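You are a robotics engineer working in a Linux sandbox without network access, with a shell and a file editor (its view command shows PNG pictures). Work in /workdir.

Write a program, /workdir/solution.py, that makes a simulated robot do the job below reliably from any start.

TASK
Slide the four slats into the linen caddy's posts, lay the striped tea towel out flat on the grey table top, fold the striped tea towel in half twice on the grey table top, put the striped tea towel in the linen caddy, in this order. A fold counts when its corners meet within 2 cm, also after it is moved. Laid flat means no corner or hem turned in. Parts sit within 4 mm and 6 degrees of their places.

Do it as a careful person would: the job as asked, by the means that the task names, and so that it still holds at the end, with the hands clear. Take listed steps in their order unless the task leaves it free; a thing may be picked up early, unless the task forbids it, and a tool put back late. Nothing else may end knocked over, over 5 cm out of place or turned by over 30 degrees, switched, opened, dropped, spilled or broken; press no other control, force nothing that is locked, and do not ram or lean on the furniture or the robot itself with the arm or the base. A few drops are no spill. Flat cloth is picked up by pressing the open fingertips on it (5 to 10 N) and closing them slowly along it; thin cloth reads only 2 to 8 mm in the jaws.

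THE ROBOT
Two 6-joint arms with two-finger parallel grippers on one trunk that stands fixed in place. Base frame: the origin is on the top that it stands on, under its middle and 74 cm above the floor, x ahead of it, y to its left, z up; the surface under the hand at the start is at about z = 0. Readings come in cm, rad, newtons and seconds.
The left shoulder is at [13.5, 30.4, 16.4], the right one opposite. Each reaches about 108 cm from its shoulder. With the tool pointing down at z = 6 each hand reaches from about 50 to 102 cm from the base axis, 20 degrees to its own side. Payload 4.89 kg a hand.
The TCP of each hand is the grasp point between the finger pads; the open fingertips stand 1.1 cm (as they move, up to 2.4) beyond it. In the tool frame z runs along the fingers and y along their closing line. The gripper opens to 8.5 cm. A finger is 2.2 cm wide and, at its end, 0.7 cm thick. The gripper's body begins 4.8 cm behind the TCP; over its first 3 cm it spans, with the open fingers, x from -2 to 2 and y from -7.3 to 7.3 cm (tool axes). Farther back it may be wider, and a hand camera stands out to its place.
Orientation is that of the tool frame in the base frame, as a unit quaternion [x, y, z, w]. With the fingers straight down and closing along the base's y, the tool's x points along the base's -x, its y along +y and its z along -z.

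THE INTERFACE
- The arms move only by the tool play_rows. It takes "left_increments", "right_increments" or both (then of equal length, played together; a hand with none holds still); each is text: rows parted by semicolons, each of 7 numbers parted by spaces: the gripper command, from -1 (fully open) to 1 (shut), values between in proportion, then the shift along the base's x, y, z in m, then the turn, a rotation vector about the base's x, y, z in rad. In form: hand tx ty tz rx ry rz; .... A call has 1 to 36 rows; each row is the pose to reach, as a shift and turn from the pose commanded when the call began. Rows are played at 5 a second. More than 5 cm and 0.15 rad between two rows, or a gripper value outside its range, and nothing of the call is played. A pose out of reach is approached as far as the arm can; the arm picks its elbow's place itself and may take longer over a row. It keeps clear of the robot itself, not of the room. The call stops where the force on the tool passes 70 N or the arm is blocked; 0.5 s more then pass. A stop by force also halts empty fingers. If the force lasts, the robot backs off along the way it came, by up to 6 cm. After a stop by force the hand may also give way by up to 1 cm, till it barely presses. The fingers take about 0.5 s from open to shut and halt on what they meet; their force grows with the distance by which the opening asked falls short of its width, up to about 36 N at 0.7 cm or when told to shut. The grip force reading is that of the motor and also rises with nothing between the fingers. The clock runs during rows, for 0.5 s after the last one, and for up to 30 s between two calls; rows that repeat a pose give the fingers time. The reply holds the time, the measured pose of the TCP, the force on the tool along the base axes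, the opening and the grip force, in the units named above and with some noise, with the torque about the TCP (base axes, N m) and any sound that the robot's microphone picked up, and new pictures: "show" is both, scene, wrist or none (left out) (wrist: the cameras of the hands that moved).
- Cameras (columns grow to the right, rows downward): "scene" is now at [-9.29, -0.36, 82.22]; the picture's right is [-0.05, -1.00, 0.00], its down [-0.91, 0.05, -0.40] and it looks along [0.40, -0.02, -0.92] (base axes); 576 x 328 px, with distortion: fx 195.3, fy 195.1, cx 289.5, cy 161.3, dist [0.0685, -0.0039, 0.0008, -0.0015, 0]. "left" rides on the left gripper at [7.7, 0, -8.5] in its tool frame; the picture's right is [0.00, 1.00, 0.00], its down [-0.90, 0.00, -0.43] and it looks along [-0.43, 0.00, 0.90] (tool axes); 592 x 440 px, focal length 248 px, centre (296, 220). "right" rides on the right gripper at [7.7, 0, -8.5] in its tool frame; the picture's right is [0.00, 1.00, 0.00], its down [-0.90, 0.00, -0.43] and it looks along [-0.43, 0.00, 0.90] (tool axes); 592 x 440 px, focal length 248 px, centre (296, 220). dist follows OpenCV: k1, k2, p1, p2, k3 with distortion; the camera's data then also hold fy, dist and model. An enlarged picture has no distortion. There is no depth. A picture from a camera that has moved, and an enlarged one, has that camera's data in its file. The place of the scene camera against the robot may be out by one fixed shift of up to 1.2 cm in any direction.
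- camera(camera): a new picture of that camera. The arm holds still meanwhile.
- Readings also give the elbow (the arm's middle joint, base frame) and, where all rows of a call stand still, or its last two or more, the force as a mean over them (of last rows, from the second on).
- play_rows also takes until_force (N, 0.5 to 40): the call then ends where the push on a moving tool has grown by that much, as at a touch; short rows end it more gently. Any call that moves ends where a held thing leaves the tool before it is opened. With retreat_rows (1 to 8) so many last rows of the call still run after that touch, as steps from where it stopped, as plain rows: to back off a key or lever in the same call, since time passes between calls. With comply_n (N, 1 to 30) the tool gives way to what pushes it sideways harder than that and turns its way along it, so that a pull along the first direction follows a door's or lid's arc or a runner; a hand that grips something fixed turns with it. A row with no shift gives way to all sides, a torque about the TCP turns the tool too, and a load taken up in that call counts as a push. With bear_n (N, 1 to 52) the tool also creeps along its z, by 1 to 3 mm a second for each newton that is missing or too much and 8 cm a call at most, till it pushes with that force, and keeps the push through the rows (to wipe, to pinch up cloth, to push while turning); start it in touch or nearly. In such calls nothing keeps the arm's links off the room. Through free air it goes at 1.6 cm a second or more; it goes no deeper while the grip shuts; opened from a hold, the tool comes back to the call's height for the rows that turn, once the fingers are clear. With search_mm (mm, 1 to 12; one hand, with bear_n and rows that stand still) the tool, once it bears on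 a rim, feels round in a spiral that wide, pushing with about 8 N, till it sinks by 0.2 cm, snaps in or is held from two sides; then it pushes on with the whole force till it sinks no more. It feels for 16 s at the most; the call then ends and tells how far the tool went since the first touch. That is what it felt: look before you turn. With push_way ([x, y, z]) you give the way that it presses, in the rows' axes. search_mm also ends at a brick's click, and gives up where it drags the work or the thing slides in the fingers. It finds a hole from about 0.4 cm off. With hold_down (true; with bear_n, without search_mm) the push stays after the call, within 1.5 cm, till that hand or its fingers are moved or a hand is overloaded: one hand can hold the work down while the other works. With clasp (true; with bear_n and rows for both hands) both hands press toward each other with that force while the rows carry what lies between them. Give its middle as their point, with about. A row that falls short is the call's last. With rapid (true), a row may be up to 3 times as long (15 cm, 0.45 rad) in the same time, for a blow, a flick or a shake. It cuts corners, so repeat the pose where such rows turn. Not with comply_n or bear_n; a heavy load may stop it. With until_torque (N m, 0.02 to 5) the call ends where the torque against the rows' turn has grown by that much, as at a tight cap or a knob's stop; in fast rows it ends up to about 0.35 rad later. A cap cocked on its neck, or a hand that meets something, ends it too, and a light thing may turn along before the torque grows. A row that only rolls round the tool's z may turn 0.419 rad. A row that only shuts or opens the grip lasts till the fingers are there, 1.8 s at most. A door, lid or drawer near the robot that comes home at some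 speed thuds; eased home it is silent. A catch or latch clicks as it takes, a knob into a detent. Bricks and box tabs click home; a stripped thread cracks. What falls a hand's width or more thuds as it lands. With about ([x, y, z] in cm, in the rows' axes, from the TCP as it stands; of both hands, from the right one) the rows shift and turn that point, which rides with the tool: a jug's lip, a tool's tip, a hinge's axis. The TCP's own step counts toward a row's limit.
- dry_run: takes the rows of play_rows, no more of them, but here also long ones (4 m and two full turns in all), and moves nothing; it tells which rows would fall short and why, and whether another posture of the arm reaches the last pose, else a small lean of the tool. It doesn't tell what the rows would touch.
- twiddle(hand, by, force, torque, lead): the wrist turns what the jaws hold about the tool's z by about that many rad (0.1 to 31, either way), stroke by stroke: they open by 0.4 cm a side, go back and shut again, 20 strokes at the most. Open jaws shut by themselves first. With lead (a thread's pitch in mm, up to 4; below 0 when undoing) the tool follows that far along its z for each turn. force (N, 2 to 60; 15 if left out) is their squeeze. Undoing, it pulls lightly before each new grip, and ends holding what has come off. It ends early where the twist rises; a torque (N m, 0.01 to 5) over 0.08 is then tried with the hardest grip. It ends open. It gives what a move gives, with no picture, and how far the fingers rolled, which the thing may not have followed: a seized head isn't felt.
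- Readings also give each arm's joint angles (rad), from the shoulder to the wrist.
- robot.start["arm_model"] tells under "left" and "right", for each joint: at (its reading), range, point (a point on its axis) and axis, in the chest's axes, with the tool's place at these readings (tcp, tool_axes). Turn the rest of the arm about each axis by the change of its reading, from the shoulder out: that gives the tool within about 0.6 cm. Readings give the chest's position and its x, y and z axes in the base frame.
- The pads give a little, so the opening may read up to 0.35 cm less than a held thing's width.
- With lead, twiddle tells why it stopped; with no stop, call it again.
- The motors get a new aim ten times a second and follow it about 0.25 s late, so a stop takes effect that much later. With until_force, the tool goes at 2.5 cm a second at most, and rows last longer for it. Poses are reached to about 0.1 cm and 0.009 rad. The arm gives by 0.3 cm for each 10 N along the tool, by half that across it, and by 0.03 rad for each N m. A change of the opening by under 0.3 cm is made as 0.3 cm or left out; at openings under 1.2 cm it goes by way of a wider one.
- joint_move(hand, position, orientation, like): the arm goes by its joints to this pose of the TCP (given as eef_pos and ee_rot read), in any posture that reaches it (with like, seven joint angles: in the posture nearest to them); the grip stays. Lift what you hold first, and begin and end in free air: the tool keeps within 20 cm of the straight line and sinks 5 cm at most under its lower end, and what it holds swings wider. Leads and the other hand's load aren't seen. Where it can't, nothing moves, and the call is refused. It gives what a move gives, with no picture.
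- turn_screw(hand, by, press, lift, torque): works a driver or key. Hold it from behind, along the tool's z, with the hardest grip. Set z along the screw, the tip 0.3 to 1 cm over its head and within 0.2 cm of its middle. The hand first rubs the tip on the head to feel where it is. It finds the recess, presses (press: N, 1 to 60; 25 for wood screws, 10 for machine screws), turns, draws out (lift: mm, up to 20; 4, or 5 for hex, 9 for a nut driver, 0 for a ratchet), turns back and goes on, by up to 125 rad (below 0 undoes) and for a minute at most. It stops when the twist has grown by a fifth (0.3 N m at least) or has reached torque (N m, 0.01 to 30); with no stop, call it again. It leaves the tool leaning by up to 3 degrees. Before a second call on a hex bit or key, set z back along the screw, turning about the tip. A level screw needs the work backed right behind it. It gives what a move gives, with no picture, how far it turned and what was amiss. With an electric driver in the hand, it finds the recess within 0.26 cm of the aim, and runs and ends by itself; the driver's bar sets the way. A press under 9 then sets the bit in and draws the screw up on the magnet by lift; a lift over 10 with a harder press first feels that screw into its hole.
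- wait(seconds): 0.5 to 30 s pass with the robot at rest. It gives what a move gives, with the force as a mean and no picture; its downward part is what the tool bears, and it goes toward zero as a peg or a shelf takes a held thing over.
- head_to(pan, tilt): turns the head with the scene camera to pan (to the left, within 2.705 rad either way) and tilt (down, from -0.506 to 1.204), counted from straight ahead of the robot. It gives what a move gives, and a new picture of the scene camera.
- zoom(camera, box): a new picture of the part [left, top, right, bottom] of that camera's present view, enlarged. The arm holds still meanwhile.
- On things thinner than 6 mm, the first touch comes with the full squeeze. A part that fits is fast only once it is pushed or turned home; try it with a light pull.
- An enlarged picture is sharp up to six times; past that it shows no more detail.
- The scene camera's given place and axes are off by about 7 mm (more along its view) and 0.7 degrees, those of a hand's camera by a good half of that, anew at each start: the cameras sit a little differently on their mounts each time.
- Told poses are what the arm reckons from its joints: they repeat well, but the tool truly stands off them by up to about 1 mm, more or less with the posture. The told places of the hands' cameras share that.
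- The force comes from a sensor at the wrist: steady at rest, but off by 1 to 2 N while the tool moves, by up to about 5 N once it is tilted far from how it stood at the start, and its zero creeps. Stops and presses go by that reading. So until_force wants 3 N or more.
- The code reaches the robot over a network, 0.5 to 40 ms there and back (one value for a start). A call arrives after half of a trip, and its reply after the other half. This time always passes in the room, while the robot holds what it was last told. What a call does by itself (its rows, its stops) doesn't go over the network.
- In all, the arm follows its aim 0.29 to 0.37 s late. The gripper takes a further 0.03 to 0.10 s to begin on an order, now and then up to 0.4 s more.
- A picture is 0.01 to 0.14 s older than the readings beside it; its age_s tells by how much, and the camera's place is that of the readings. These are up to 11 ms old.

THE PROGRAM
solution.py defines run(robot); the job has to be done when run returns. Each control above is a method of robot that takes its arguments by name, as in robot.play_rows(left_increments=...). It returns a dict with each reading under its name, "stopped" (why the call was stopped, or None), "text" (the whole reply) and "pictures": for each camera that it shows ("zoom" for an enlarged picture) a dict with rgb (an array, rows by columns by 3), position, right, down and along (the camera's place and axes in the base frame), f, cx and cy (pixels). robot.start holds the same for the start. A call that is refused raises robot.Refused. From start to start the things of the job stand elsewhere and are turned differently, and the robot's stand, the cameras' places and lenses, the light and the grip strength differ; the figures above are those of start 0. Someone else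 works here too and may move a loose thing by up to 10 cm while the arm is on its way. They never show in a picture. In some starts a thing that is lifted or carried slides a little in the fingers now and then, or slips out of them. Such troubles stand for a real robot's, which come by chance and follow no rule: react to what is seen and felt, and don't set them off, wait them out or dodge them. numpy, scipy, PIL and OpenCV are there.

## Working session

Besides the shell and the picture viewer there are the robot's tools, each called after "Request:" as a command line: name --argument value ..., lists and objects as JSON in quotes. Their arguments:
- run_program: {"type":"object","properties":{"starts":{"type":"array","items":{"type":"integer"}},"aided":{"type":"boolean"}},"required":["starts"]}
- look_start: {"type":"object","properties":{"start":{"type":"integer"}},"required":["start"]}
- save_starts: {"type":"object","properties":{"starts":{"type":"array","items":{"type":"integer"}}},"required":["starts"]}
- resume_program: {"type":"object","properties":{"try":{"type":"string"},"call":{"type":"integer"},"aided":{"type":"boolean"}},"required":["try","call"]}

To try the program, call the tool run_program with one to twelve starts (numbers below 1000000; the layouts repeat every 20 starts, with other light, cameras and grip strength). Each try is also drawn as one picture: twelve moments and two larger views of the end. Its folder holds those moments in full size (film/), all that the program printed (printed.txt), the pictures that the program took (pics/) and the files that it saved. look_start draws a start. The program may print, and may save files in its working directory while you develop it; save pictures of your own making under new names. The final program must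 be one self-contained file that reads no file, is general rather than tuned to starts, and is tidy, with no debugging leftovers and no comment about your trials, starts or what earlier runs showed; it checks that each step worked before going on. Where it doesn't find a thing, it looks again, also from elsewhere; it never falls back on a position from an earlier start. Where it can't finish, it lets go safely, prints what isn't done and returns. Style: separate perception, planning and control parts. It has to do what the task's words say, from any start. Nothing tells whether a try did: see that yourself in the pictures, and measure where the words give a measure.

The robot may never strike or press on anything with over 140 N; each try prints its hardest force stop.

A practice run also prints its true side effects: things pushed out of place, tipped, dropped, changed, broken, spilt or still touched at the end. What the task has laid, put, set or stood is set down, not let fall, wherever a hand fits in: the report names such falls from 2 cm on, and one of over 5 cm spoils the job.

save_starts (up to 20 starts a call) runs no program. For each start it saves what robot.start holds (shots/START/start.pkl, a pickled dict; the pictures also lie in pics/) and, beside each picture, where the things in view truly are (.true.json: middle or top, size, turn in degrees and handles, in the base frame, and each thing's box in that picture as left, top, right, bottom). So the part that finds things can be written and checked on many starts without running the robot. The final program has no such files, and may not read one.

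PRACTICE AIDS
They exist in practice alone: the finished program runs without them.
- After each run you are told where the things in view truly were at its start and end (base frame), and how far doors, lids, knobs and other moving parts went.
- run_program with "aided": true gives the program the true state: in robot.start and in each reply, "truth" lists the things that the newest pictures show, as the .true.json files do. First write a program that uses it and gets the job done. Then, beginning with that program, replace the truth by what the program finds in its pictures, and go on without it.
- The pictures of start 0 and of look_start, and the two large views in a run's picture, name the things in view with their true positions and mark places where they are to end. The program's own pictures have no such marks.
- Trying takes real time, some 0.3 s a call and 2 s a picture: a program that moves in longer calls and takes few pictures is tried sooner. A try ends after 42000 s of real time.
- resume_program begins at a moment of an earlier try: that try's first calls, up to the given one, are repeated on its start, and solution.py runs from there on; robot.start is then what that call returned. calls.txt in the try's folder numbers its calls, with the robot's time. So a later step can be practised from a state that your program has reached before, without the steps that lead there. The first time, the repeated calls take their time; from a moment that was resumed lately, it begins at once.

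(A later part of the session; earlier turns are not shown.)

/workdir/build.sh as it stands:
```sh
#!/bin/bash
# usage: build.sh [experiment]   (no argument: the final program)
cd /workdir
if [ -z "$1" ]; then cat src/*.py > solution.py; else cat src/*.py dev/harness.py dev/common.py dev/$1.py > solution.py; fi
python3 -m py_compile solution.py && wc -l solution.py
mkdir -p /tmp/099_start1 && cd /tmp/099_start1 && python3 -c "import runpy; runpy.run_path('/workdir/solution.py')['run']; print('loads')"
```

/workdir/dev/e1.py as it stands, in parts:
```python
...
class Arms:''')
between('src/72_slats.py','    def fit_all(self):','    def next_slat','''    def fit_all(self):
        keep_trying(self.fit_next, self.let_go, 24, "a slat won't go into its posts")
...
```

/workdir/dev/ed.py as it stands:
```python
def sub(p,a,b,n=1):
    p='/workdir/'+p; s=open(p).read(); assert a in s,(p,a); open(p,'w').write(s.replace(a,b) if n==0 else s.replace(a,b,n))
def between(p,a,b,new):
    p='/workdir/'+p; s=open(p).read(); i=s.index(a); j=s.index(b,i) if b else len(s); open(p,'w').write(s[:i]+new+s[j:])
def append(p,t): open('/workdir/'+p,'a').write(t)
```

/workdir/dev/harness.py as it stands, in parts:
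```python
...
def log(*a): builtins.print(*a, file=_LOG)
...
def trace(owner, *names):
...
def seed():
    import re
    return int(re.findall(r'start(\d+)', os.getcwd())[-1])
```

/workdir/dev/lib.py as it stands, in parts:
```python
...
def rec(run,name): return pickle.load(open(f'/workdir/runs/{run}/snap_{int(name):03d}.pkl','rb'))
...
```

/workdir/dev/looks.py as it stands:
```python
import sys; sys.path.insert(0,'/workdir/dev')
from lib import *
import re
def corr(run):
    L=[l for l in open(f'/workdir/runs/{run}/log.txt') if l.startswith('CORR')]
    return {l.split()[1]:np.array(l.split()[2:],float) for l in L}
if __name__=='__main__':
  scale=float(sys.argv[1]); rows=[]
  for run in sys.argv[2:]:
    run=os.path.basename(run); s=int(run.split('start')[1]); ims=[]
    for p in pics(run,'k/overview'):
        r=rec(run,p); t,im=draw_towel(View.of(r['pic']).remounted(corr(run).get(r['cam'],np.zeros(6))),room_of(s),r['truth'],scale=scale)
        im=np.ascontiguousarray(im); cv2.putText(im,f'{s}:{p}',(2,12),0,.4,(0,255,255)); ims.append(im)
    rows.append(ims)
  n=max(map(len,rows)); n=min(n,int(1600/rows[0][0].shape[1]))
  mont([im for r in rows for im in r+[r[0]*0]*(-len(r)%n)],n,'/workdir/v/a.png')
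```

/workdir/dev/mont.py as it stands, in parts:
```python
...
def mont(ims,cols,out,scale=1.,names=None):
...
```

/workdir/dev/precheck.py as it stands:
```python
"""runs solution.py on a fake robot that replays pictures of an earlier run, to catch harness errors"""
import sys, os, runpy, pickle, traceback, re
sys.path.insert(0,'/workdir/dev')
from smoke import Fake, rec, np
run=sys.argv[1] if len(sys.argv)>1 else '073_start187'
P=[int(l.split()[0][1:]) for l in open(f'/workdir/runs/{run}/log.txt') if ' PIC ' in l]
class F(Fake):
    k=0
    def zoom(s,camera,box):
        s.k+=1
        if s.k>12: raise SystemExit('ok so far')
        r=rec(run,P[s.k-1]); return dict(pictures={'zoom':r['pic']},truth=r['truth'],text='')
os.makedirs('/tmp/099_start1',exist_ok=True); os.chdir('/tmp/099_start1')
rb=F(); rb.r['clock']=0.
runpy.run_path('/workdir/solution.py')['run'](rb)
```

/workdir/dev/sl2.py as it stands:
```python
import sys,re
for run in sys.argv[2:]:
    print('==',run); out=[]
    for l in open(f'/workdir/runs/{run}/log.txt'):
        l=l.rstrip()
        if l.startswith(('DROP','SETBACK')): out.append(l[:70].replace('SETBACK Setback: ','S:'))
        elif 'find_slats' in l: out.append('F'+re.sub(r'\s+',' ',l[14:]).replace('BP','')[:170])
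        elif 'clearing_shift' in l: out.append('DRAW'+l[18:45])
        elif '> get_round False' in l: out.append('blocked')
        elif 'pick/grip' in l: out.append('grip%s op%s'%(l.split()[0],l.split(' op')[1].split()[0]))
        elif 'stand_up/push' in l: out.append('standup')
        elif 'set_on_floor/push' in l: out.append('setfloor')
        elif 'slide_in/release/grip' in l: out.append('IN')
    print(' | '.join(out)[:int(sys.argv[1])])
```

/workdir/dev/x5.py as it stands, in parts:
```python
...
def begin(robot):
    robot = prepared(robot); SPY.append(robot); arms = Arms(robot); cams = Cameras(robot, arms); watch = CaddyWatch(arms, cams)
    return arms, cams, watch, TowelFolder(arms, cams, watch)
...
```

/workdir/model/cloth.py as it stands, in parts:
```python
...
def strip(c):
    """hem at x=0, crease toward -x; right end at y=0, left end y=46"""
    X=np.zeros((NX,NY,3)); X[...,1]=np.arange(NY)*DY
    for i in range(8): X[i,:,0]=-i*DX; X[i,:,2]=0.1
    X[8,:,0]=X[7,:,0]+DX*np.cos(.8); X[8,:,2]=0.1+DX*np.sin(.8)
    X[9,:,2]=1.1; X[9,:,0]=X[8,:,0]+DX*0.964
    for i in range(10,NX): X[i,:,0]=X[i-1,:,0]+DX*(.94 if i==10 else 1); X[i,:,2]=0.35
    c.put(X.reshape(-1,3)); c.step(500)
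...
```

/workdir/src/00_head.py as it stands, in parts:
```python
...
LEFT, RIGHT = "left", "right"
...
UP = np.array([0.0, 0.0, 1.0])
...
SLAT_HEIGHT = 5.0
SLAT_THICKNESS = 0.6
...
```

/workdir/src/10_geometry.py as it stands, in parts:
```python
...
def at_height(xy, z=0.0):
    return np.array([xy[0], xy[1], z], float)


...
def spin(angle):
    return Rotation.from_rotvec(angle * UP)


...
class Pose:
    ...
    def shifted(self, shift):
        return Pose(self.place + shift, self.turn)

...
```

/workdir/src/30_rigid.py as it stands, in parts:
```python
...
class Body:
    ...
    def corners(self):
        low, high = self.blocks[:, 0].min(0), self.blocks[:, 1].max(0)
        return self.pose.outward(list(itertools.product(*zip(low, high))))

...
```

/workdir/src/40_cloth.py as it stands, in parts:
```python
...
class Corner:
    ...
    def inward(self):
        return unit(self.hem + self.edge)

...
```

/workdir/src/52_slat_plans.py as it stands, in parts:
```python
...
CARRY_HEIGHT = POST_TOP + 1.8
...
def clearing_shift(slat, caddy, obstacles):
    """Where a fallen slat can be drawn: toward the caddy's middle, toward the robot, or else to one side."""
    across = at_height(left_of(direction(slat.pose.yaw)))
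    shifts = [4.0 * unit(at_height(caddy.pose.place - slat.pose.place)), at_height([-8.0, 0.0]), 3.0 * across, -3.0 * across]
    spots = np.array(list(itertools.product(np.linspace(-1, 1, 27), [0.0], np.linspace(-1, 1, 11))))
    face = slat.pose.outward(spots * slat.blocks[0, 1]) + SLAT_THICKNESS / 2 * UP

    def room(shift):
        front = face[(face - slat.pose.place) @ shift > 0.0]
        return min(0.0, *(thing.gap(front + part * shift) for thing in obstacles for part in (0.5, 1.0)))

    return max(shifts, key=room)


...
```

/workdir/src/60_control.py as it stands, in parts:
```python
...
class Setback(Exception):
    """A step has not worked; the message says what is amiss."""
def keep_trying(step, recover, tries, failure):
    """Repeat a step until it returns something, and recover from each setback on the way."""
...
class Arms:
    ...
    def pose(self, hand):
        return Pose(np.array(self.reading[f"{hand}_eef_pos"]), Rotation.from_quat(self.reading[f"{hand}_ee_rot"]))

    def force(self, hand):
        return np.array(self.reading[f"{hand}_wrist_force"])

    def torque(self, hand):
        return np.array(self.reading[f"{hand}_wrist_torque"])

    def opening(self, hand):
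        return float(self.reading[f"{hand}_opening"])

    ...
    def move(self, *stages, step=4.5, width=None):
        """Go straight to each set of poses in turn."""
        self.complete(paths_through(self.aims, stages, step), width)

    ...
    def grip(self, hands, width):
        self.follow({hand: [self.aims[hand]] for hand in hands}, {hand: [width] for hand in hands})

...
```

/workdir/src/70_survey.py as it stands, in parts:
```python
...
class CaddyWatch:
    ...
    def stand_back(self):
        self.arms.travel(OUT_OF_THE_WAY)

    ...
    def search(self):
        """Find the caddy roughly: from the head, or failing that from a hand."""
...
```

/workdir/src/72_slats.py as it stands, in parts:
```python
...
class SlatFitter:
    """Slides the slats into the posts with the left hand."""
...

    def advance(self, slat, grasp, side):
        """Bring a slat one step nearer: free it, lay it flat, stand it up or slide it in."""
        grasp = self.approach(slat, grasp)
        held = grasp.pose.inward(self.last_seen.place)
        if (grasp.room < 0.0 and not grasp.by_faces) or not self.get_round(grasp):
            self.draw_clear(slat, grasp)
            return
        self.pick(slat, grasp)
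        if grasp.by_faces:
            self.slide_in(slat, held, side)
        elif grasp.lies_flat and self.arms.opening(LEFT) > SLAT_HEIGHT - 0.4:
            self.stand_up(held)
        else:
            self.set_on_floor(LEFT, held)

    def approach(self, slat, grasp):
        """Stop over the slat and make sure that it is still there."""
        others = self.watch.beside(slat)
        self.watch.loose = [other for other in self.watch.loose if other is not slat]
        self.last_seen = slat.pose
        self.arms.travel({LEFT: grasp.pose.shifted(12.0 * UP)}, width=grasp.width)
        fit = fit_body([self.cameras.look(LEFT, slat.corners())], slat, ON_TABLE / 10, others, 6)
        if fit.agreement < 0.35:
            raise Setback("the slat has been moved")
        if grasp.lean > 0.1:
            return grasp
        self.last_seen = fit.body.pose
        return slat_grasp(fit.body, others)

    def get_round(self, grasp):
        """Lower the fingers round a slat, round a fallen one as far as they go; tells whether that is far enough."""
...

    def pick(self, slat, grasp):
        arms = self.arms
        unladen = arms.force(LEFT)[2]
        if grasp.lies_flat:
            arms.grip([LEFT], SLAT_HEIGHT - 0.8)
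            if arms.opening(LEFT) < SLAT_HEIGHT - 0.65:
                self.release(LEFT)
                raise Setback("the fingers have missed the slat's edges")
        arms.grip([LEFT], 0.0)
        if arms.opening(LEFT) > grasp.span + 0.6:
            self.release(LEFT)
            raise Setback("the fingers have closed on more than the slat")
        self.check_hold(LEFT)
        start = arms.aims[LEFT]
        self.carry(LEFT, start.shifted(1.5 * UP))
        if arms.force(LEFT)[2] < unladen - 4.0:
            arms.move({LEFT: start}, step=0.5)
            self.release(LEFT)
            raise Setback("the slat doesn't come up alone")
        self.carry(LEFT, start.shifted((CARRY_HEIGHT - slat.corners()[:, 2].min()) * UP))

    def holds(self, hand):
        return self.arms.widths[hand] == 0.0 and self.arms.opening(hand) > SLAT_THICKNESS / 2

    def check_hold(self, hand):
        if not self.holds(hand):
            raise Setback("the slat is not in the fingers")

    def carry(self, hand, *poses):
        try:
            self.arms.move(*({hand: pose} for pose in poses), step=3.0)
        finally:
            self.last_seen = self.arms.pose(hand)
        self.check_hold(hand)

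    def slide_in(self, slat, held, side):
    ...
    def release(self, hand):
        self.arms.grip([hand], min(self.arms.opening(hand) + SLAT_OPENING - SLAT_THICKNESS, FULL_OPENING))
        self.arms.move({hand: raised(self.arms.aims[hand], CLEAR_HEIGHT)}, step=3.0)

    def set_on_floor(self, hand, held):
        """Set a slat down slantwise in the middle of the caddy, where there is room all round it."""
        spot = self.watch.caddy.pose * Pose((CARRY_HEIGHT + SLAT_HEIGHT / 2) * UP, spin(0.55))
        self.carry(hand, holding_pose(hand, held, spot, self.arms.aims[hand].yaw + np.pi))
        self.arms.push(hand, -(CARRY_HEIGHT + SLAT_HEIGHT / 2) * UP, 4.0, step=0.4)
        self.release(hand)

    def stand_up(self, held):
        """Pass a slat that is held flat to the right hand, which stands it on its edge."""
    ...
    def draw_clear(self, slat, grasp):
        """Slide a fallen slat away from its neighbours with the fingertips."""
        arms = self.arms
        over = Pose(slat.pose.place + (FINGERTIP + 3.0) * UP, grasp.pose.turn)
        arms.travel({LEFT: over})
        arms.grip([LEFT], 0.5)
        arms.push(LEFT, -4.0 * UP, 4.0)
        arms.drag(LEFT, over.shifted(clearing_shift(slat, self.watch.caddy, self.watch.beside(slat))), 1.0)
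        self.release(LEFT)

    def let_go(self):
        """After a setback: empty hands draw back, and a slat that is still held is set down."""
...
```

```bash
cd /workdir/dev && python3 - <<'E'
from ed import *
between('src/72_slats.py',"    def advance(","    def approach",'''    def advance(self, slat, grasp, side):
        """Bring a slat one step nearer: free it, lay it flat, stand it up or slide it in."""
        grasp = self.approach(slat, grasp)
        held = grasp.pose.inward(self.last_seen.place)
        if not ((grasp.by_faces or grasp.room >= 0.0) and self.get_round(grasp) and self.close_on(grasp)):
            self.draw_clear(slat, grasp)
            return
        self.lift(slat)
        if grasp.by_faces:
            self.slide_in(slat, held, side)
        elif grasp.lies_flat and self.arms.opening(LEFT) > SLAT_HEIGHT - 0.4:
            self.stand_up(held)
        else:
            self.set_on_floor(LEFT, held)

''')
between('src/72_slats.py',"    def pick(self","    def holds(self",'''    def close_on(self, grasp):
        """Shut the fingers; they open again unless they have got one slat, by its faces or by its edges."""
        arms = self.arms
        if grasp.lies_flat:
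            arms.grip([LEFT], SLAT_HEIGHT - 0.8)
        if not grasp.lies_flat or arms.opening(LEFT) > SLAT_HEIGHT - 0.65:
            arms.grip([LEFT], 0.0)
            self.check_hold(LEFT)
            if arms.opening(LEFT) < 1.5 * SLAT_THICKNESS or abs(arms.opening(LEFT) - SLAT_HEIGHT) < 0.45:
                return True
        self.release(LEFT)
        return False

    def lift(self, slat):
        arms = self.arms
        start, before = arms.aims[LEFT], min(arms.force(LEFT)[2], self.unladen)
        self.carry(LEFT, start.shifted(1.5 * UP))
        if arms.force(LEFT)[2] < before - 4.0:
            arms.move({LEFT: start}, step=0.5)
            self.release(LEFT)
            raise Setback("the slat doesn't come up alone")
        self.carry(LEFT, start.shifted((CARRY_HEIGHT - slat.corners()[:, 2].min()) * UP))

''')
sub('src/72_slats.py',"""    def lift(self, slat):
        arms = self.arms
        start, before = arms.aims[LEFT], min(arms.force(LEFT)[2], self.unladen)
        self.carry(LEFT, start.shifted(1.5 * UP))
        if arms.force(LEFT)[2] < before - 4.0:""","""    def lift(self, slat, unladen):
        arms, start = self.arms, self.arms.aims[LEFT]
        self.carry(LEFT, start.shifted(1.5 * UP))
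        if arms.force(LEFT)[2] < unladen - 4.0:""")
sub('src/72_slats.py',"        held = grasp.pose.inward(self.last_seen.place)\n","        held, unladen = grasp.pose.inward(self.last_seen.place), self.arms.force(LEFT)[2]\n")
sub('src/72_slats.py',"self.lift(slat)","self.lift(slat, unladen)")
sub('src/52_slat_plans.py',"at_height([-8.0, 0.0])","at_height([-6.0, 0.0])")
sub('src/72_slats.py','"""Slide a fallen slat away from its neighbours with the fingertips."""','"""Slide a slat away from its neighbours with the fingertips."""')
E
cd .. && sed -i 's/pick\/grip/close_on\/grip/' dev/sl2.py && cat > dev/y14.py <<'E'
trace(None, 'clearing_shift', 'slat_grasp', 'spot_caddy', 'find_slats'); trace(SlatFitter, 'get_round', 'close_on')
_print = print
def print(*a): log('SETBACK', *a); _print(*a)
def go(robot):
    arms, cams, watch, f = begin(robot)
    for l in open('/workdir/runs/092_start%d/log.txt' % seed()):
        w = l.split()
        if l.startswith('CORR'): cams.corrections[w[1]] = np.array(w[2:], float)
    fitter = SlatFitter(arms, cams, watch); fitter.last_seen = Pose(np.array([42., 20, 3]), spin(0))
    fitter.let_go(); watch.search(); watch.filled = {0}
    keep_trying(fitter.fit_next, fitter.let_go, 12, "no"); watch.stand_back()
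E
./build.sh y14; grep -n "DROP\|set_on_floor/release/move" runs/092_start227/log.txt | head -3 | cut -c1-100; sed -n '/DROP/,+3p' runs/092_start227/log.txt | cut -c1-100
```

```text
2216 solution.py
loads
84:DROP 1 2
129:#110 t=154.8 _next/advance/set_on_floor/release/move/complete | l [33.73, 3.26, 12.98] y31.2 F[-
240:#213 t=280.1 trying/let_go/set_on_floor/release/move/complete | l [40.45, 7.43, 13.0] y31.3 F[-0
DROP 1 2
#72 t=101.2 go/fit_all/keep_trying/fit_next/advance/slide_in | l [43.28, 24.84, 12.11] y9.5 F[0.1, 0
SETBACK Setback: dropped
#73 t=102.0 go/fit_all/keep_trying/let_go/grip | l [43.27, 24.86, 12.1] y9.4 F[-0.2, 0.0, -0.2] T[0.
```

Request:
resume_program --try "092_start227" --call 73 --aided true

```text
start 227: the program ran to its end; ended at 409 s after 224 calls; force stops 0; side effects: none; picture: runs/093_start227/film.png
truly, at the start (base frame, cm): linen caddy middle [40.5, 7.5, 3.2], turned 90.0 degrees; long green slat middle [42.6, 23.0, 3.3], turned -178.0 degrees; short green slat middle [42.5, 26.4, 3.3], turned -178.0 degrees; short green slat middle [42.4, 29.8, 3.3], turned -178.0 degrees; long green slat middle [42.3, 33.2, 3.3], turned -178.0 degrees; striped tea towel middle [39.3, -27.4, 2.1], its own corners [[27.4, -29.8, 0.1], [30.9, -20.3, 0.1], [36.0, -20.1, 0.1], [48.1, -34.0, 0.1]], 21% lying open; grey table top top [22.0, -11.0, 0.0], turned 90.0 degrees; linen caddy top [40.5, 7.5, 0.8], turned 90.0 degrees; slat rack middle [42.4, 28.1, 1.1], turned 92.0 degrees
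truly, at the end (base frame, cm): linen caddy middle [40.5, 7.5, 3.2], turned 90.0 degrees; long green slat middle [40.6, -3.5, 3.3], turned 180.0 degrees; short green slat middle [54.5, 7.4, 3.3], turned -90.0 degrees; short green slat middle [26.6, 7.4, 3.3], turned 90.0 degrees; long green slat middle [40.6, 18.4, 3.3], turned -180.0 degrees; striped tea towel middle [39.3, -27.4, 2.1], its own corners [[27.4, -29.8, 0.1], [30.9, -20.3, 0.1], [36.0, -20.1, 0.1], [48.1, -34.0, 0.1]], 21% lying open; grey table top top [22.0, -11.0, 0.0], turned 90.0 degrees; linen caddy top [40.5, 7.5, 0.8], turned 90.0 degrees; slat rack middle [42.5, 26.0, 1.1], turned 89.0 degrees
```

Request:
resume_program --try "092_start227" --call 110 --aided true

```text
start 227: the program ran to its end; ended at 690 s after 392 calls; force stops 0; side effects: none; picture: runs/094_start227/film.png
truly, at the start (base frame, cm): linen caddy middle [40.5, 7.5, 3.2], turned 90.0 degrees; long green slat middle [42.6, 23.0, 3.3], turned -178.0 degrees; short green slat middle [42.5, 26.4, 3.3], turned -178.0 degrees; short green slat middle [42.4, 29.8, 3.3], turned -178.0 degrees; long green slat middle [42.3, 33.2, 3.3], turned -178.0 degrees; striped tea towel middle [39.3, -27.4, 2.1], its own corners [[27.4, -29.8, 0.1], [30.9, -20.3, 0.1], [36.0, -20.1, 0.1], [48.1, -34.0, 0.1]], 21% lying open; grey table top top [22.0, -11.0, 0.0], turned 90.0 degrees; linen caddy top [40.5, 7.5, 0.8], turned 90.0 degrees; slat rack middle [42.4, 28.1, 1.1], turned 92.0 degrees
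truly, at the end (base frame, cm): linen caddy middle [40.5, 7.5, 3.2], turned 90.0 degrees; long green slat middle [40.5, -3.5, 3.3], turned 180.0 degrees; short green slat middle [42.5, 4.6, 1.1], turned -149.0 degrees; short green slat middle [36.0, 10.6, 1.1], turned -169.0 degrees; long green slat middle [40.6, 18.4, 3.3], turned 180.0 degrees; striped tea towel middle [39.3, -27.4, 2.1], its own corners [[27.4, -29.8, 0.1], [30.9, -20.3, 0.1], [36.0, -20.1, 0.1], [48.1, -34.0, 0.1]], 21% lying open; grey table top top [22.0, -11.0, 0.0], turned 90.0 degrees; linen caddy top [40.5, 7.5, 0.8], turned 90.0 degrees; slat rack middle [42.6, 27.3, 1.1], turned 92.0 degrees
Setback: the slat has been moved
Setback: a slat is not to be found
Setback: stopped in row 4 (left hand): the held thing left the tool; the commanded pose is now the measured one
FAILED no
```

```bash
cd /workdir && python3 - <<'E'
import glob,re,ast,numpy as np
for d in sorted(glob.glob('runs/088_*')):
    last=None; out=[]
    for l in open(d+'/log.txt'):
        if ' PIC ' in l and '([[' in l: last=ast.literal_eval(l[l.index('([['):].strip())
        if l.startswith('STAGE') and last:
            s=l.split()[1]; c=np.array(last[0]); D=np.linalg.norm(c[:,None]-c[None],axis=2)
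            if s=='flat': out.append('flat open %.2f top %.1f z%s'%(last[1],last[2],c[:,2].tolist()))
            if s=='fold1': out.append('f1 %.2f top %.1f gaps %s'%(last[1],last[2],np.sort(D[np.triu_indices(4,1)])[:2].round(1).tolist()))
            if s in('fold2','stowed'): out.append('%s %.2f top %.1f max %.1f'%(s,last[1],last[2],D.max()))
    print(d[-3:],' | '.join(out))
E
./build.sh && python3 - <<'E'
import re
s=open('/workdir/solution.py').read()
print(max(map(len,s.split('\n'))), s.count('\n'))
import ast
t=ast.parse(s); names=[n.name for n in ast.walk(t) if isinstance(n,(ast.FunctionDef,ast.ClassDef))]
for n in t.body:
    if isinstance(n,ast.Assign):
        names+= [x.id for x in ast.walk(n.targets[0]) if isinstance(x,ast.Name)]
print([n for n in set(names) if len(re.findall(r'\b'+n+r'\b',s))<2])
E
```

```text
214 flat open 0.98 top 2.2 z[1.2, 0.3, 0.1, 2.1] | f1 0.53 top 1.7 gaps [0.5, 0.8] | fold2 0.28 top 2.9 max 1.1 | stowed 0.26 top 3.2 max 1.2
215 flat open 1.00 top 1.3 z[1.2, 0.1, 0.7, 1.3] | f1 0.52 top 1.6 gaps [0.1, 0.2] | fold2 0.26 top 2.5 max 1.1 | stowed 0.25 top 3.6 max 1.4
216 
217 flat open 1.00 top 1.3 z[0.1, 1.2, 1.0, 0.1] | f1 0.52 top 1.8 gaps [0.2, 0.8] | fold2 0.26 top 2.6 max 1.2 | stowed 0.26 top 3.7 max 1.3
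218 flat open 1.00 top 1.2 z[1.2, 0.1, 1.0, 1.2] | f1 0.52 top 1.7 gaps [0.2, 0.3] | fold2 0.26 top 3.1 max 1.2 | stowed 0.25 top 3.6 max 1.1
219 flat open 0.99 top 1.9 z[1.2, 0.1, 0.1, 1.9] | f1 0.53 top 1.7 gaps [0.5, 0.6] | fold2 0.27 top 4.1 max 1.3 | stowed 0.26 top 4.1 max 1.0
220 flat open 1.00 top 1.4 z[1.2, 0.1, 0.1, 1.2] | f1 0.52 top 1.6 gaps [0.3, 0.5] | fold2 0.27 top 2.8 max 1.2 | stowed 0.25 top 3.8 max 1.0
221 
222 flat open 1.00 top 1.3 z[1.2, 0.1, 1.0, 1.3] | f1 0.52 top 1.6 gaps [0.4, 0.5] | fold2 0.27 top 4.0 max 1.4 | stowed 0.24 top 5.1 max 1.0
223 flat open 1.00 top 1.3 z[0.1, 1.3, 1.2, 1.1] | f1 0.52 top 1.7 gaps [0.3, 0.6] | fold2 0.26 top 2.1 max 1.3 | stowed 0.27 top 2.9 max 1.0
224 flat open 1.00 top 1.3 z[1.3, 0.1, 0.9, 1.2] | f1 0.53 top 1.6 gaps [0.2, 0.3] | fold2 0.26 top 2.8 max 1.4 | stowed 0.25 top 5.1 max 1.4
225 flat open 1.00 top 2.6 z[0.1, 1.6, 1.3, 2.6] | f1 0.52 top 1.7 gaps [0.2, 0.7] | fold2 0.28 top 2.4 max 1.7 | stowed 0.27 top 3.2 max 1.7
2095 solution.py
loads
130 2095
['__mul__', 'torque']
```

```bash
cd /workdir/dev && cat > t69.py <<'E'
from looks import *
ims=[]
for s in (214,219,225,218):
    run=f'088_start{s}'; L=open(f'/workdir/runs/{run}/log.txt').read().split('\n')
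    i=[k for k,l in enumerate(L) if l.startswith('STAGE flat')][0]
    P=[int(l.split()[0][1:]) for l in L[:i] if ' PIC ' in l][-5:]
    print(s,[l for l in L[:i] if l.startswith('RIMH')][-2:],[l[:200] for l in L[:i] if l.startswith('TOWEL')][-1], rec(run,P[0])['truth'] and [t['own_corners'] for t in rec(run,P[0])['truth'] if 'own_corners' in t])
    for p in P:
        ims.append(cv2.resize(rec(run,p)['pic']['rgb'][...,::-1],(290,215),interpolation=cv2.INTER_AREA))
mont(ims,5,'/workdir/v/a.png')
E
python3 t69.py
```

```text
214 ['RIMH 2.1 1.84', 'RIMH 1.2 0.87'] TOWEL  area 1.01 size [30.2  46.29 31.58 45.21] uneven 1.3 oblong [[32.7, -10.6], [62.5, -5.8], [69.6, -51.5], [38.3, -55.5]] [([38.4, -55.4], 1.03), ([69.5, -51.4], 1.02), ([62.4, -5.9], 0.99), ([32. [[[38.6, -54.9, 1.2], [69.7, -51.2, 0.3], [62.7, -5.8, 0.1], [33.2, -10.8, 2.1]]]
219 ['RIMH 1.9 1.24', 'RIMH 1.2 0.88'] TOWEL  area 1.02 size [29.94 45.83 31.52 45.6 ] uneven 1.6 oblong [[31.1, -14.5], [60.9, -11.9], [64.7, -57.6], [33.3, -60.1]] [([33.4, -59.9], 1.03), ([64.6, -57.5], 1.03), ([60.8, -12.0], 1.04), ([3 [[[33.6, -59.6, 1.2], [64.7, -57.4, 0.1], [60.8, -12.0, 0.1], [31.6, -15.0, 1.9]]]
225 ['RIMH 1.3 1.02', 'RIMH 1.6 1.15'] TOWEL  area 1.03 size [30.77 46.19 30.98 45.85] uneven 1.1 oblong [[33.4, -13.2], [64.2, -14.0], [64.2, -60.2], [33.2, -59.0]] [([33.3, -58.9], 0.99), ([64.0, -60.0], 1.03), ([64.1, -14.1], 0.98), ([3 [[[64.0, -60.0, 0.1], [33.5, -58.5, 1.6], [33.6, -13.6, 1.3], [62.8, -15.0, 2.6]]]
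218 ['RIMH 1.2 1.06', 'RIMH 1.2 0.92'] TOWEL  area 1.04 size [31.75 46.31 31.5  46.42] uneven 1.2 oblong [[32.0, -13.4], [63.7, -12.0], [64.6, -58.3], [33.2, -59.8]] [([33.3, -59.7], 1.02), ([64.5, -58.2], 1.0), ([63.6, -12.1], 0.99), ([32 [[[33.4, -59.4, 1.2], [64.6, -58.3, 0.1], [63.2, -12.5, 1.0], [32.5, -13.7, 1.2]]]
```

View /workdir/v/a.png

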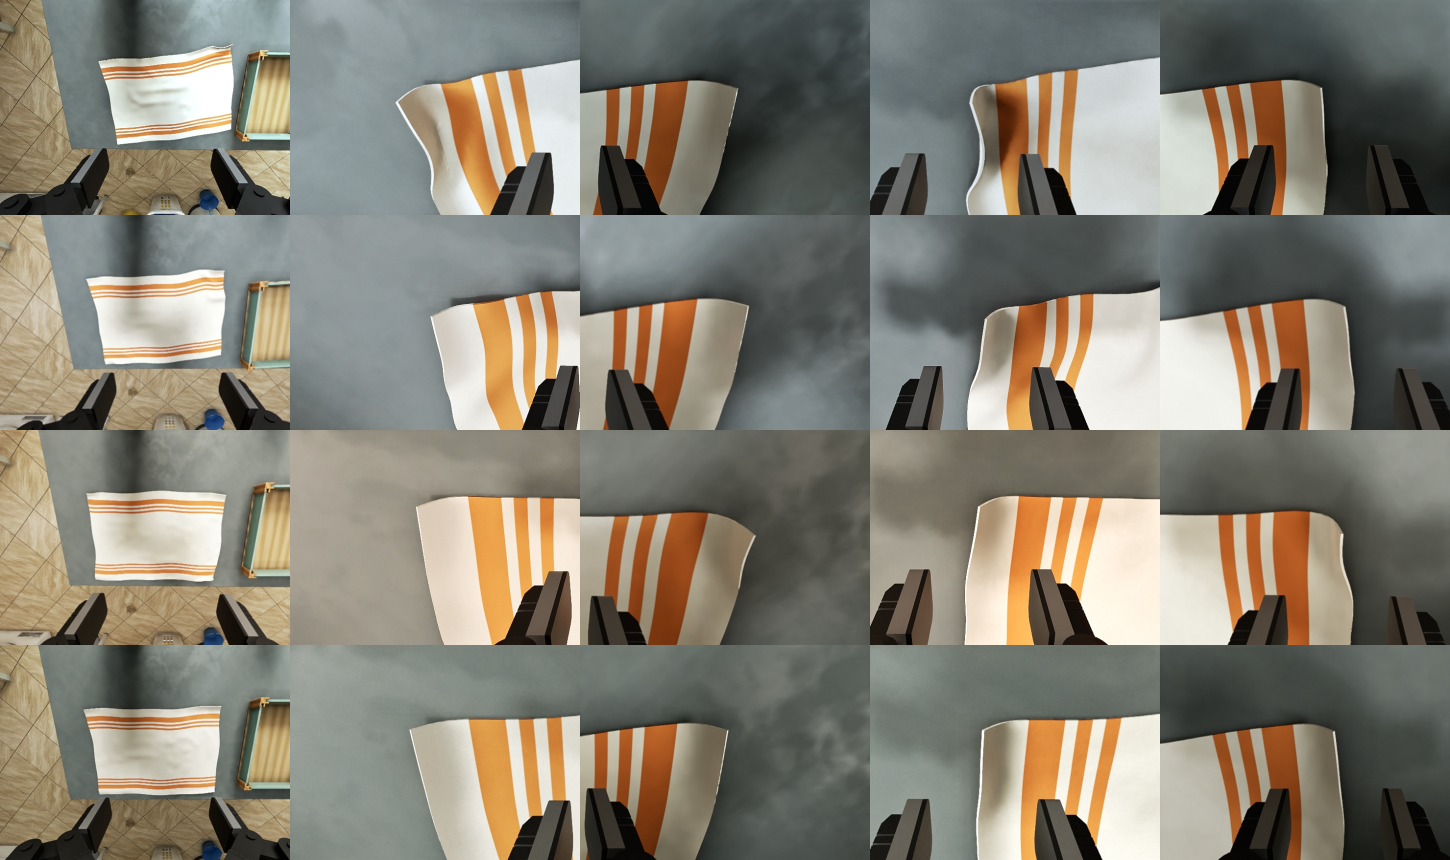

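```bash
cd /workdir && cat > dev/t70.py <<'E'
import glob,re,ast,numpy as np,collections
T=collections.defaultdict(list); acc=[]
for d in sorted(glob.glob('runs/0[78]*')):
    if int(d[5:8])<76: continue
    S=[]; last=None; hem=False
    try: L=open(d+'/log.txt').read().split('\n')
    except: continue
    for l in L:
        if ' PIC ' in l and '([[' in l: last=ast.literal_eval(l[l.index('([['):].strip())
        if ' PIC ' in l and 'flatten/fetch' in l and last: S.append((np.array(last[0]),last[1]))
        if 'take_up' in l and S and S[-1] is not None: S.append(None)
        if l.startswith('STAGE flat'):
            acc.append(np.array(last[0])[:,2].max()); break
    for a,b,c in zip(S,S[1:],S[2:]):
        if a is None or b is None or c is None or min(a[1],b[1],c[1])<.93: continue
        for k in range(4):
            far=a[0][k,0]>a[0][:,0].mean()
            if a[0][k,2]>1.7: T['far' if far else 'near'].append((a[0][k,2],b[0][k,2],c[0][k,2]))
for k,v in T.items(): print(k,[tuple(map(float,x)) for x in v])
acc=np.array(acc); print(len(acc),np.sort(acc).tolist())
E
python3 dev/t70.py
```

```text
18 [1.2, 1.2, 1.2, 1.2, 1.2, 1.2, 1.2, 1.3, 1.3, 1.3, 1.3, 1.3, 1.4, 1.5, 1.9, 1.9, 2.1, 2.6]
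```

```bash
cd /workdir && sed -i "s/'flatten\/fetch' in l/'fetch\/' in l and 'glance' in l/; s/<76: continue/<70: continue/" dev/t70.py && python3 dev/t70.py; grep " PIC " runs/088_start217/log.txt | grep glance | cut -c1-190 | head
```

```text
near [(2.1, 0.1, 2.1), (1.8, 0.5, 1.7), (2.2, 0.1, 1.1), (2.8, 0.3, 0.5), (1.8, 0.1, 1.8), (1.8, 0.1, 1.8), (1.8, 0.1, 1.4), (2.0, 1.2, 0.1), (2.1, 1.0, 0.1), (2.4, 0.1, 1.3), (1.8, 0.1, 1.8), (2.9, 0.2, 1.3), (2.1, 0.1, 2.1), (1.8, 0.1, 2.3), (1.9, 0.1, 1.3)]
57 [1.0, 1.1, 1.1, 1.1, 1.1, 1.2, 1.2, 1.2, 1.2, 1.2, 1.2, 1.2, 1.2, 1.2, 1.2, 1.2, 1.2, 1.2, 1.2, 1.2, 1.2, 1.2, 1.2, 1.3, 1.3, 1.3, 1.3, 1.3, 1.3, 1.3, 1.3, 1.3, 1.3, 1.3, 1.3, 1.3, 1.3, 1.4, 1.4, 1.4, 1.4, 1.4, 1.4, 1.4, 1.5, 1.5, 1.5, 1.6, 1.7, 1.8, 1.9, 1.9, 2.0, 2.1, 2.1, 2.5, 2.6]
#123 PIC right ng/flatten/timed/fetch/look/overview/glance/look ([[32.4, -29.8, 0.1], [35.9, -20.3, 0.1], [41.0, -20.1, 0.1], [53.1, -34.0, 0.1]], 0.21, 6.2)
#136 PIC left g/flatten/take_up/look/look/overview/glance/look ([[37.6, -59.6, 0.1], [42.3, -66.6, 0.2], [34.8, -29.2, 0.1], [52.1, -29.7, 0.1]], 0.41, 4.5)
#163 PIC right ng/flatten/timed/fetch/look/overview/glance/look ([[51.7, -63.6, 0.1], [29.8, -58.3, 0.2], [33.7, -14.1, 0.1], [64.5, -19.6, 0.4]], 0.88, 3.1)
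#188 PIC right ng/flatten/timed/fetch/look/overview/glance/look ([[33.5, -59.5, 0.8], [64.5, -59.0, 0.1], [64.0, -13.4, 1.1], [33.2, -14.1, 1.3]], 1.0, 1.3)
#217 PIC right ng/flatten/timed/fetch/look/overview/glance/look ([[64.3, -60.9, 0.1], [33.6, -59.3, 1.3], [34.6, -13.8, 0.1], [65.9, -15.0, 0.1]], 1.0, 1.3)
#248 PIC right ng/flatten/timed/fetch/look/overview/glance/look ([[33.2, -59.4, 0.7], [64.2, -59.4, 0.1], [64.6, -13.5, 0.1], [33.6, -14.2, 1.3]], 1.0, 1.3)
#279 PIC right ng/flatten/timed/fetch/look/overview/glance/look ([[64.5, -59.7, 0.1], [33.6, -59.1, 1.2], [33.5, -13.5, 1.0], [64.6, -13.8, 0.1]], 1.0, 1.3)
#299 PIC right t/fold_lengthwise/look/look/overview/glance/look ([[64.0, -59.7, 0.1], [64.3, -59.3, 0.7], [64.3, -13.8, 0.2], [64.1, -13.9, 0.1]], 0.52, 1.8)
#305 PIC right tempt/fold_across/look/look/overview/glance/look ([[63.5, -72.8, -0.7], [63.9, -72.6, 0.2], [64.2, -27.0, 0.2], [64.0, -27.1, 0.1]], 0.52, 1.8)
#308 PIC left tempt/fold_across/look/look/overview/glance/look ([[63.5, -72.8, -0.7], [63.9, -72.6, 0.2], [64.2, -27.0, 0.2], [64.0, -27.1, 0.1]], 0.52, 1.8)
```

```bash
cd /workdir/dev && python3 - <<'E'
from ed import *
between('src/60_control.py',"    def torque(","    def opening(","")
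E
cd .. && ./build.sh && python3 dev/precheck.py 2>&1 | tail -1; cp solution.py old/final_v1.py
```

```text
2092 solution.py
loads
ok so far
```

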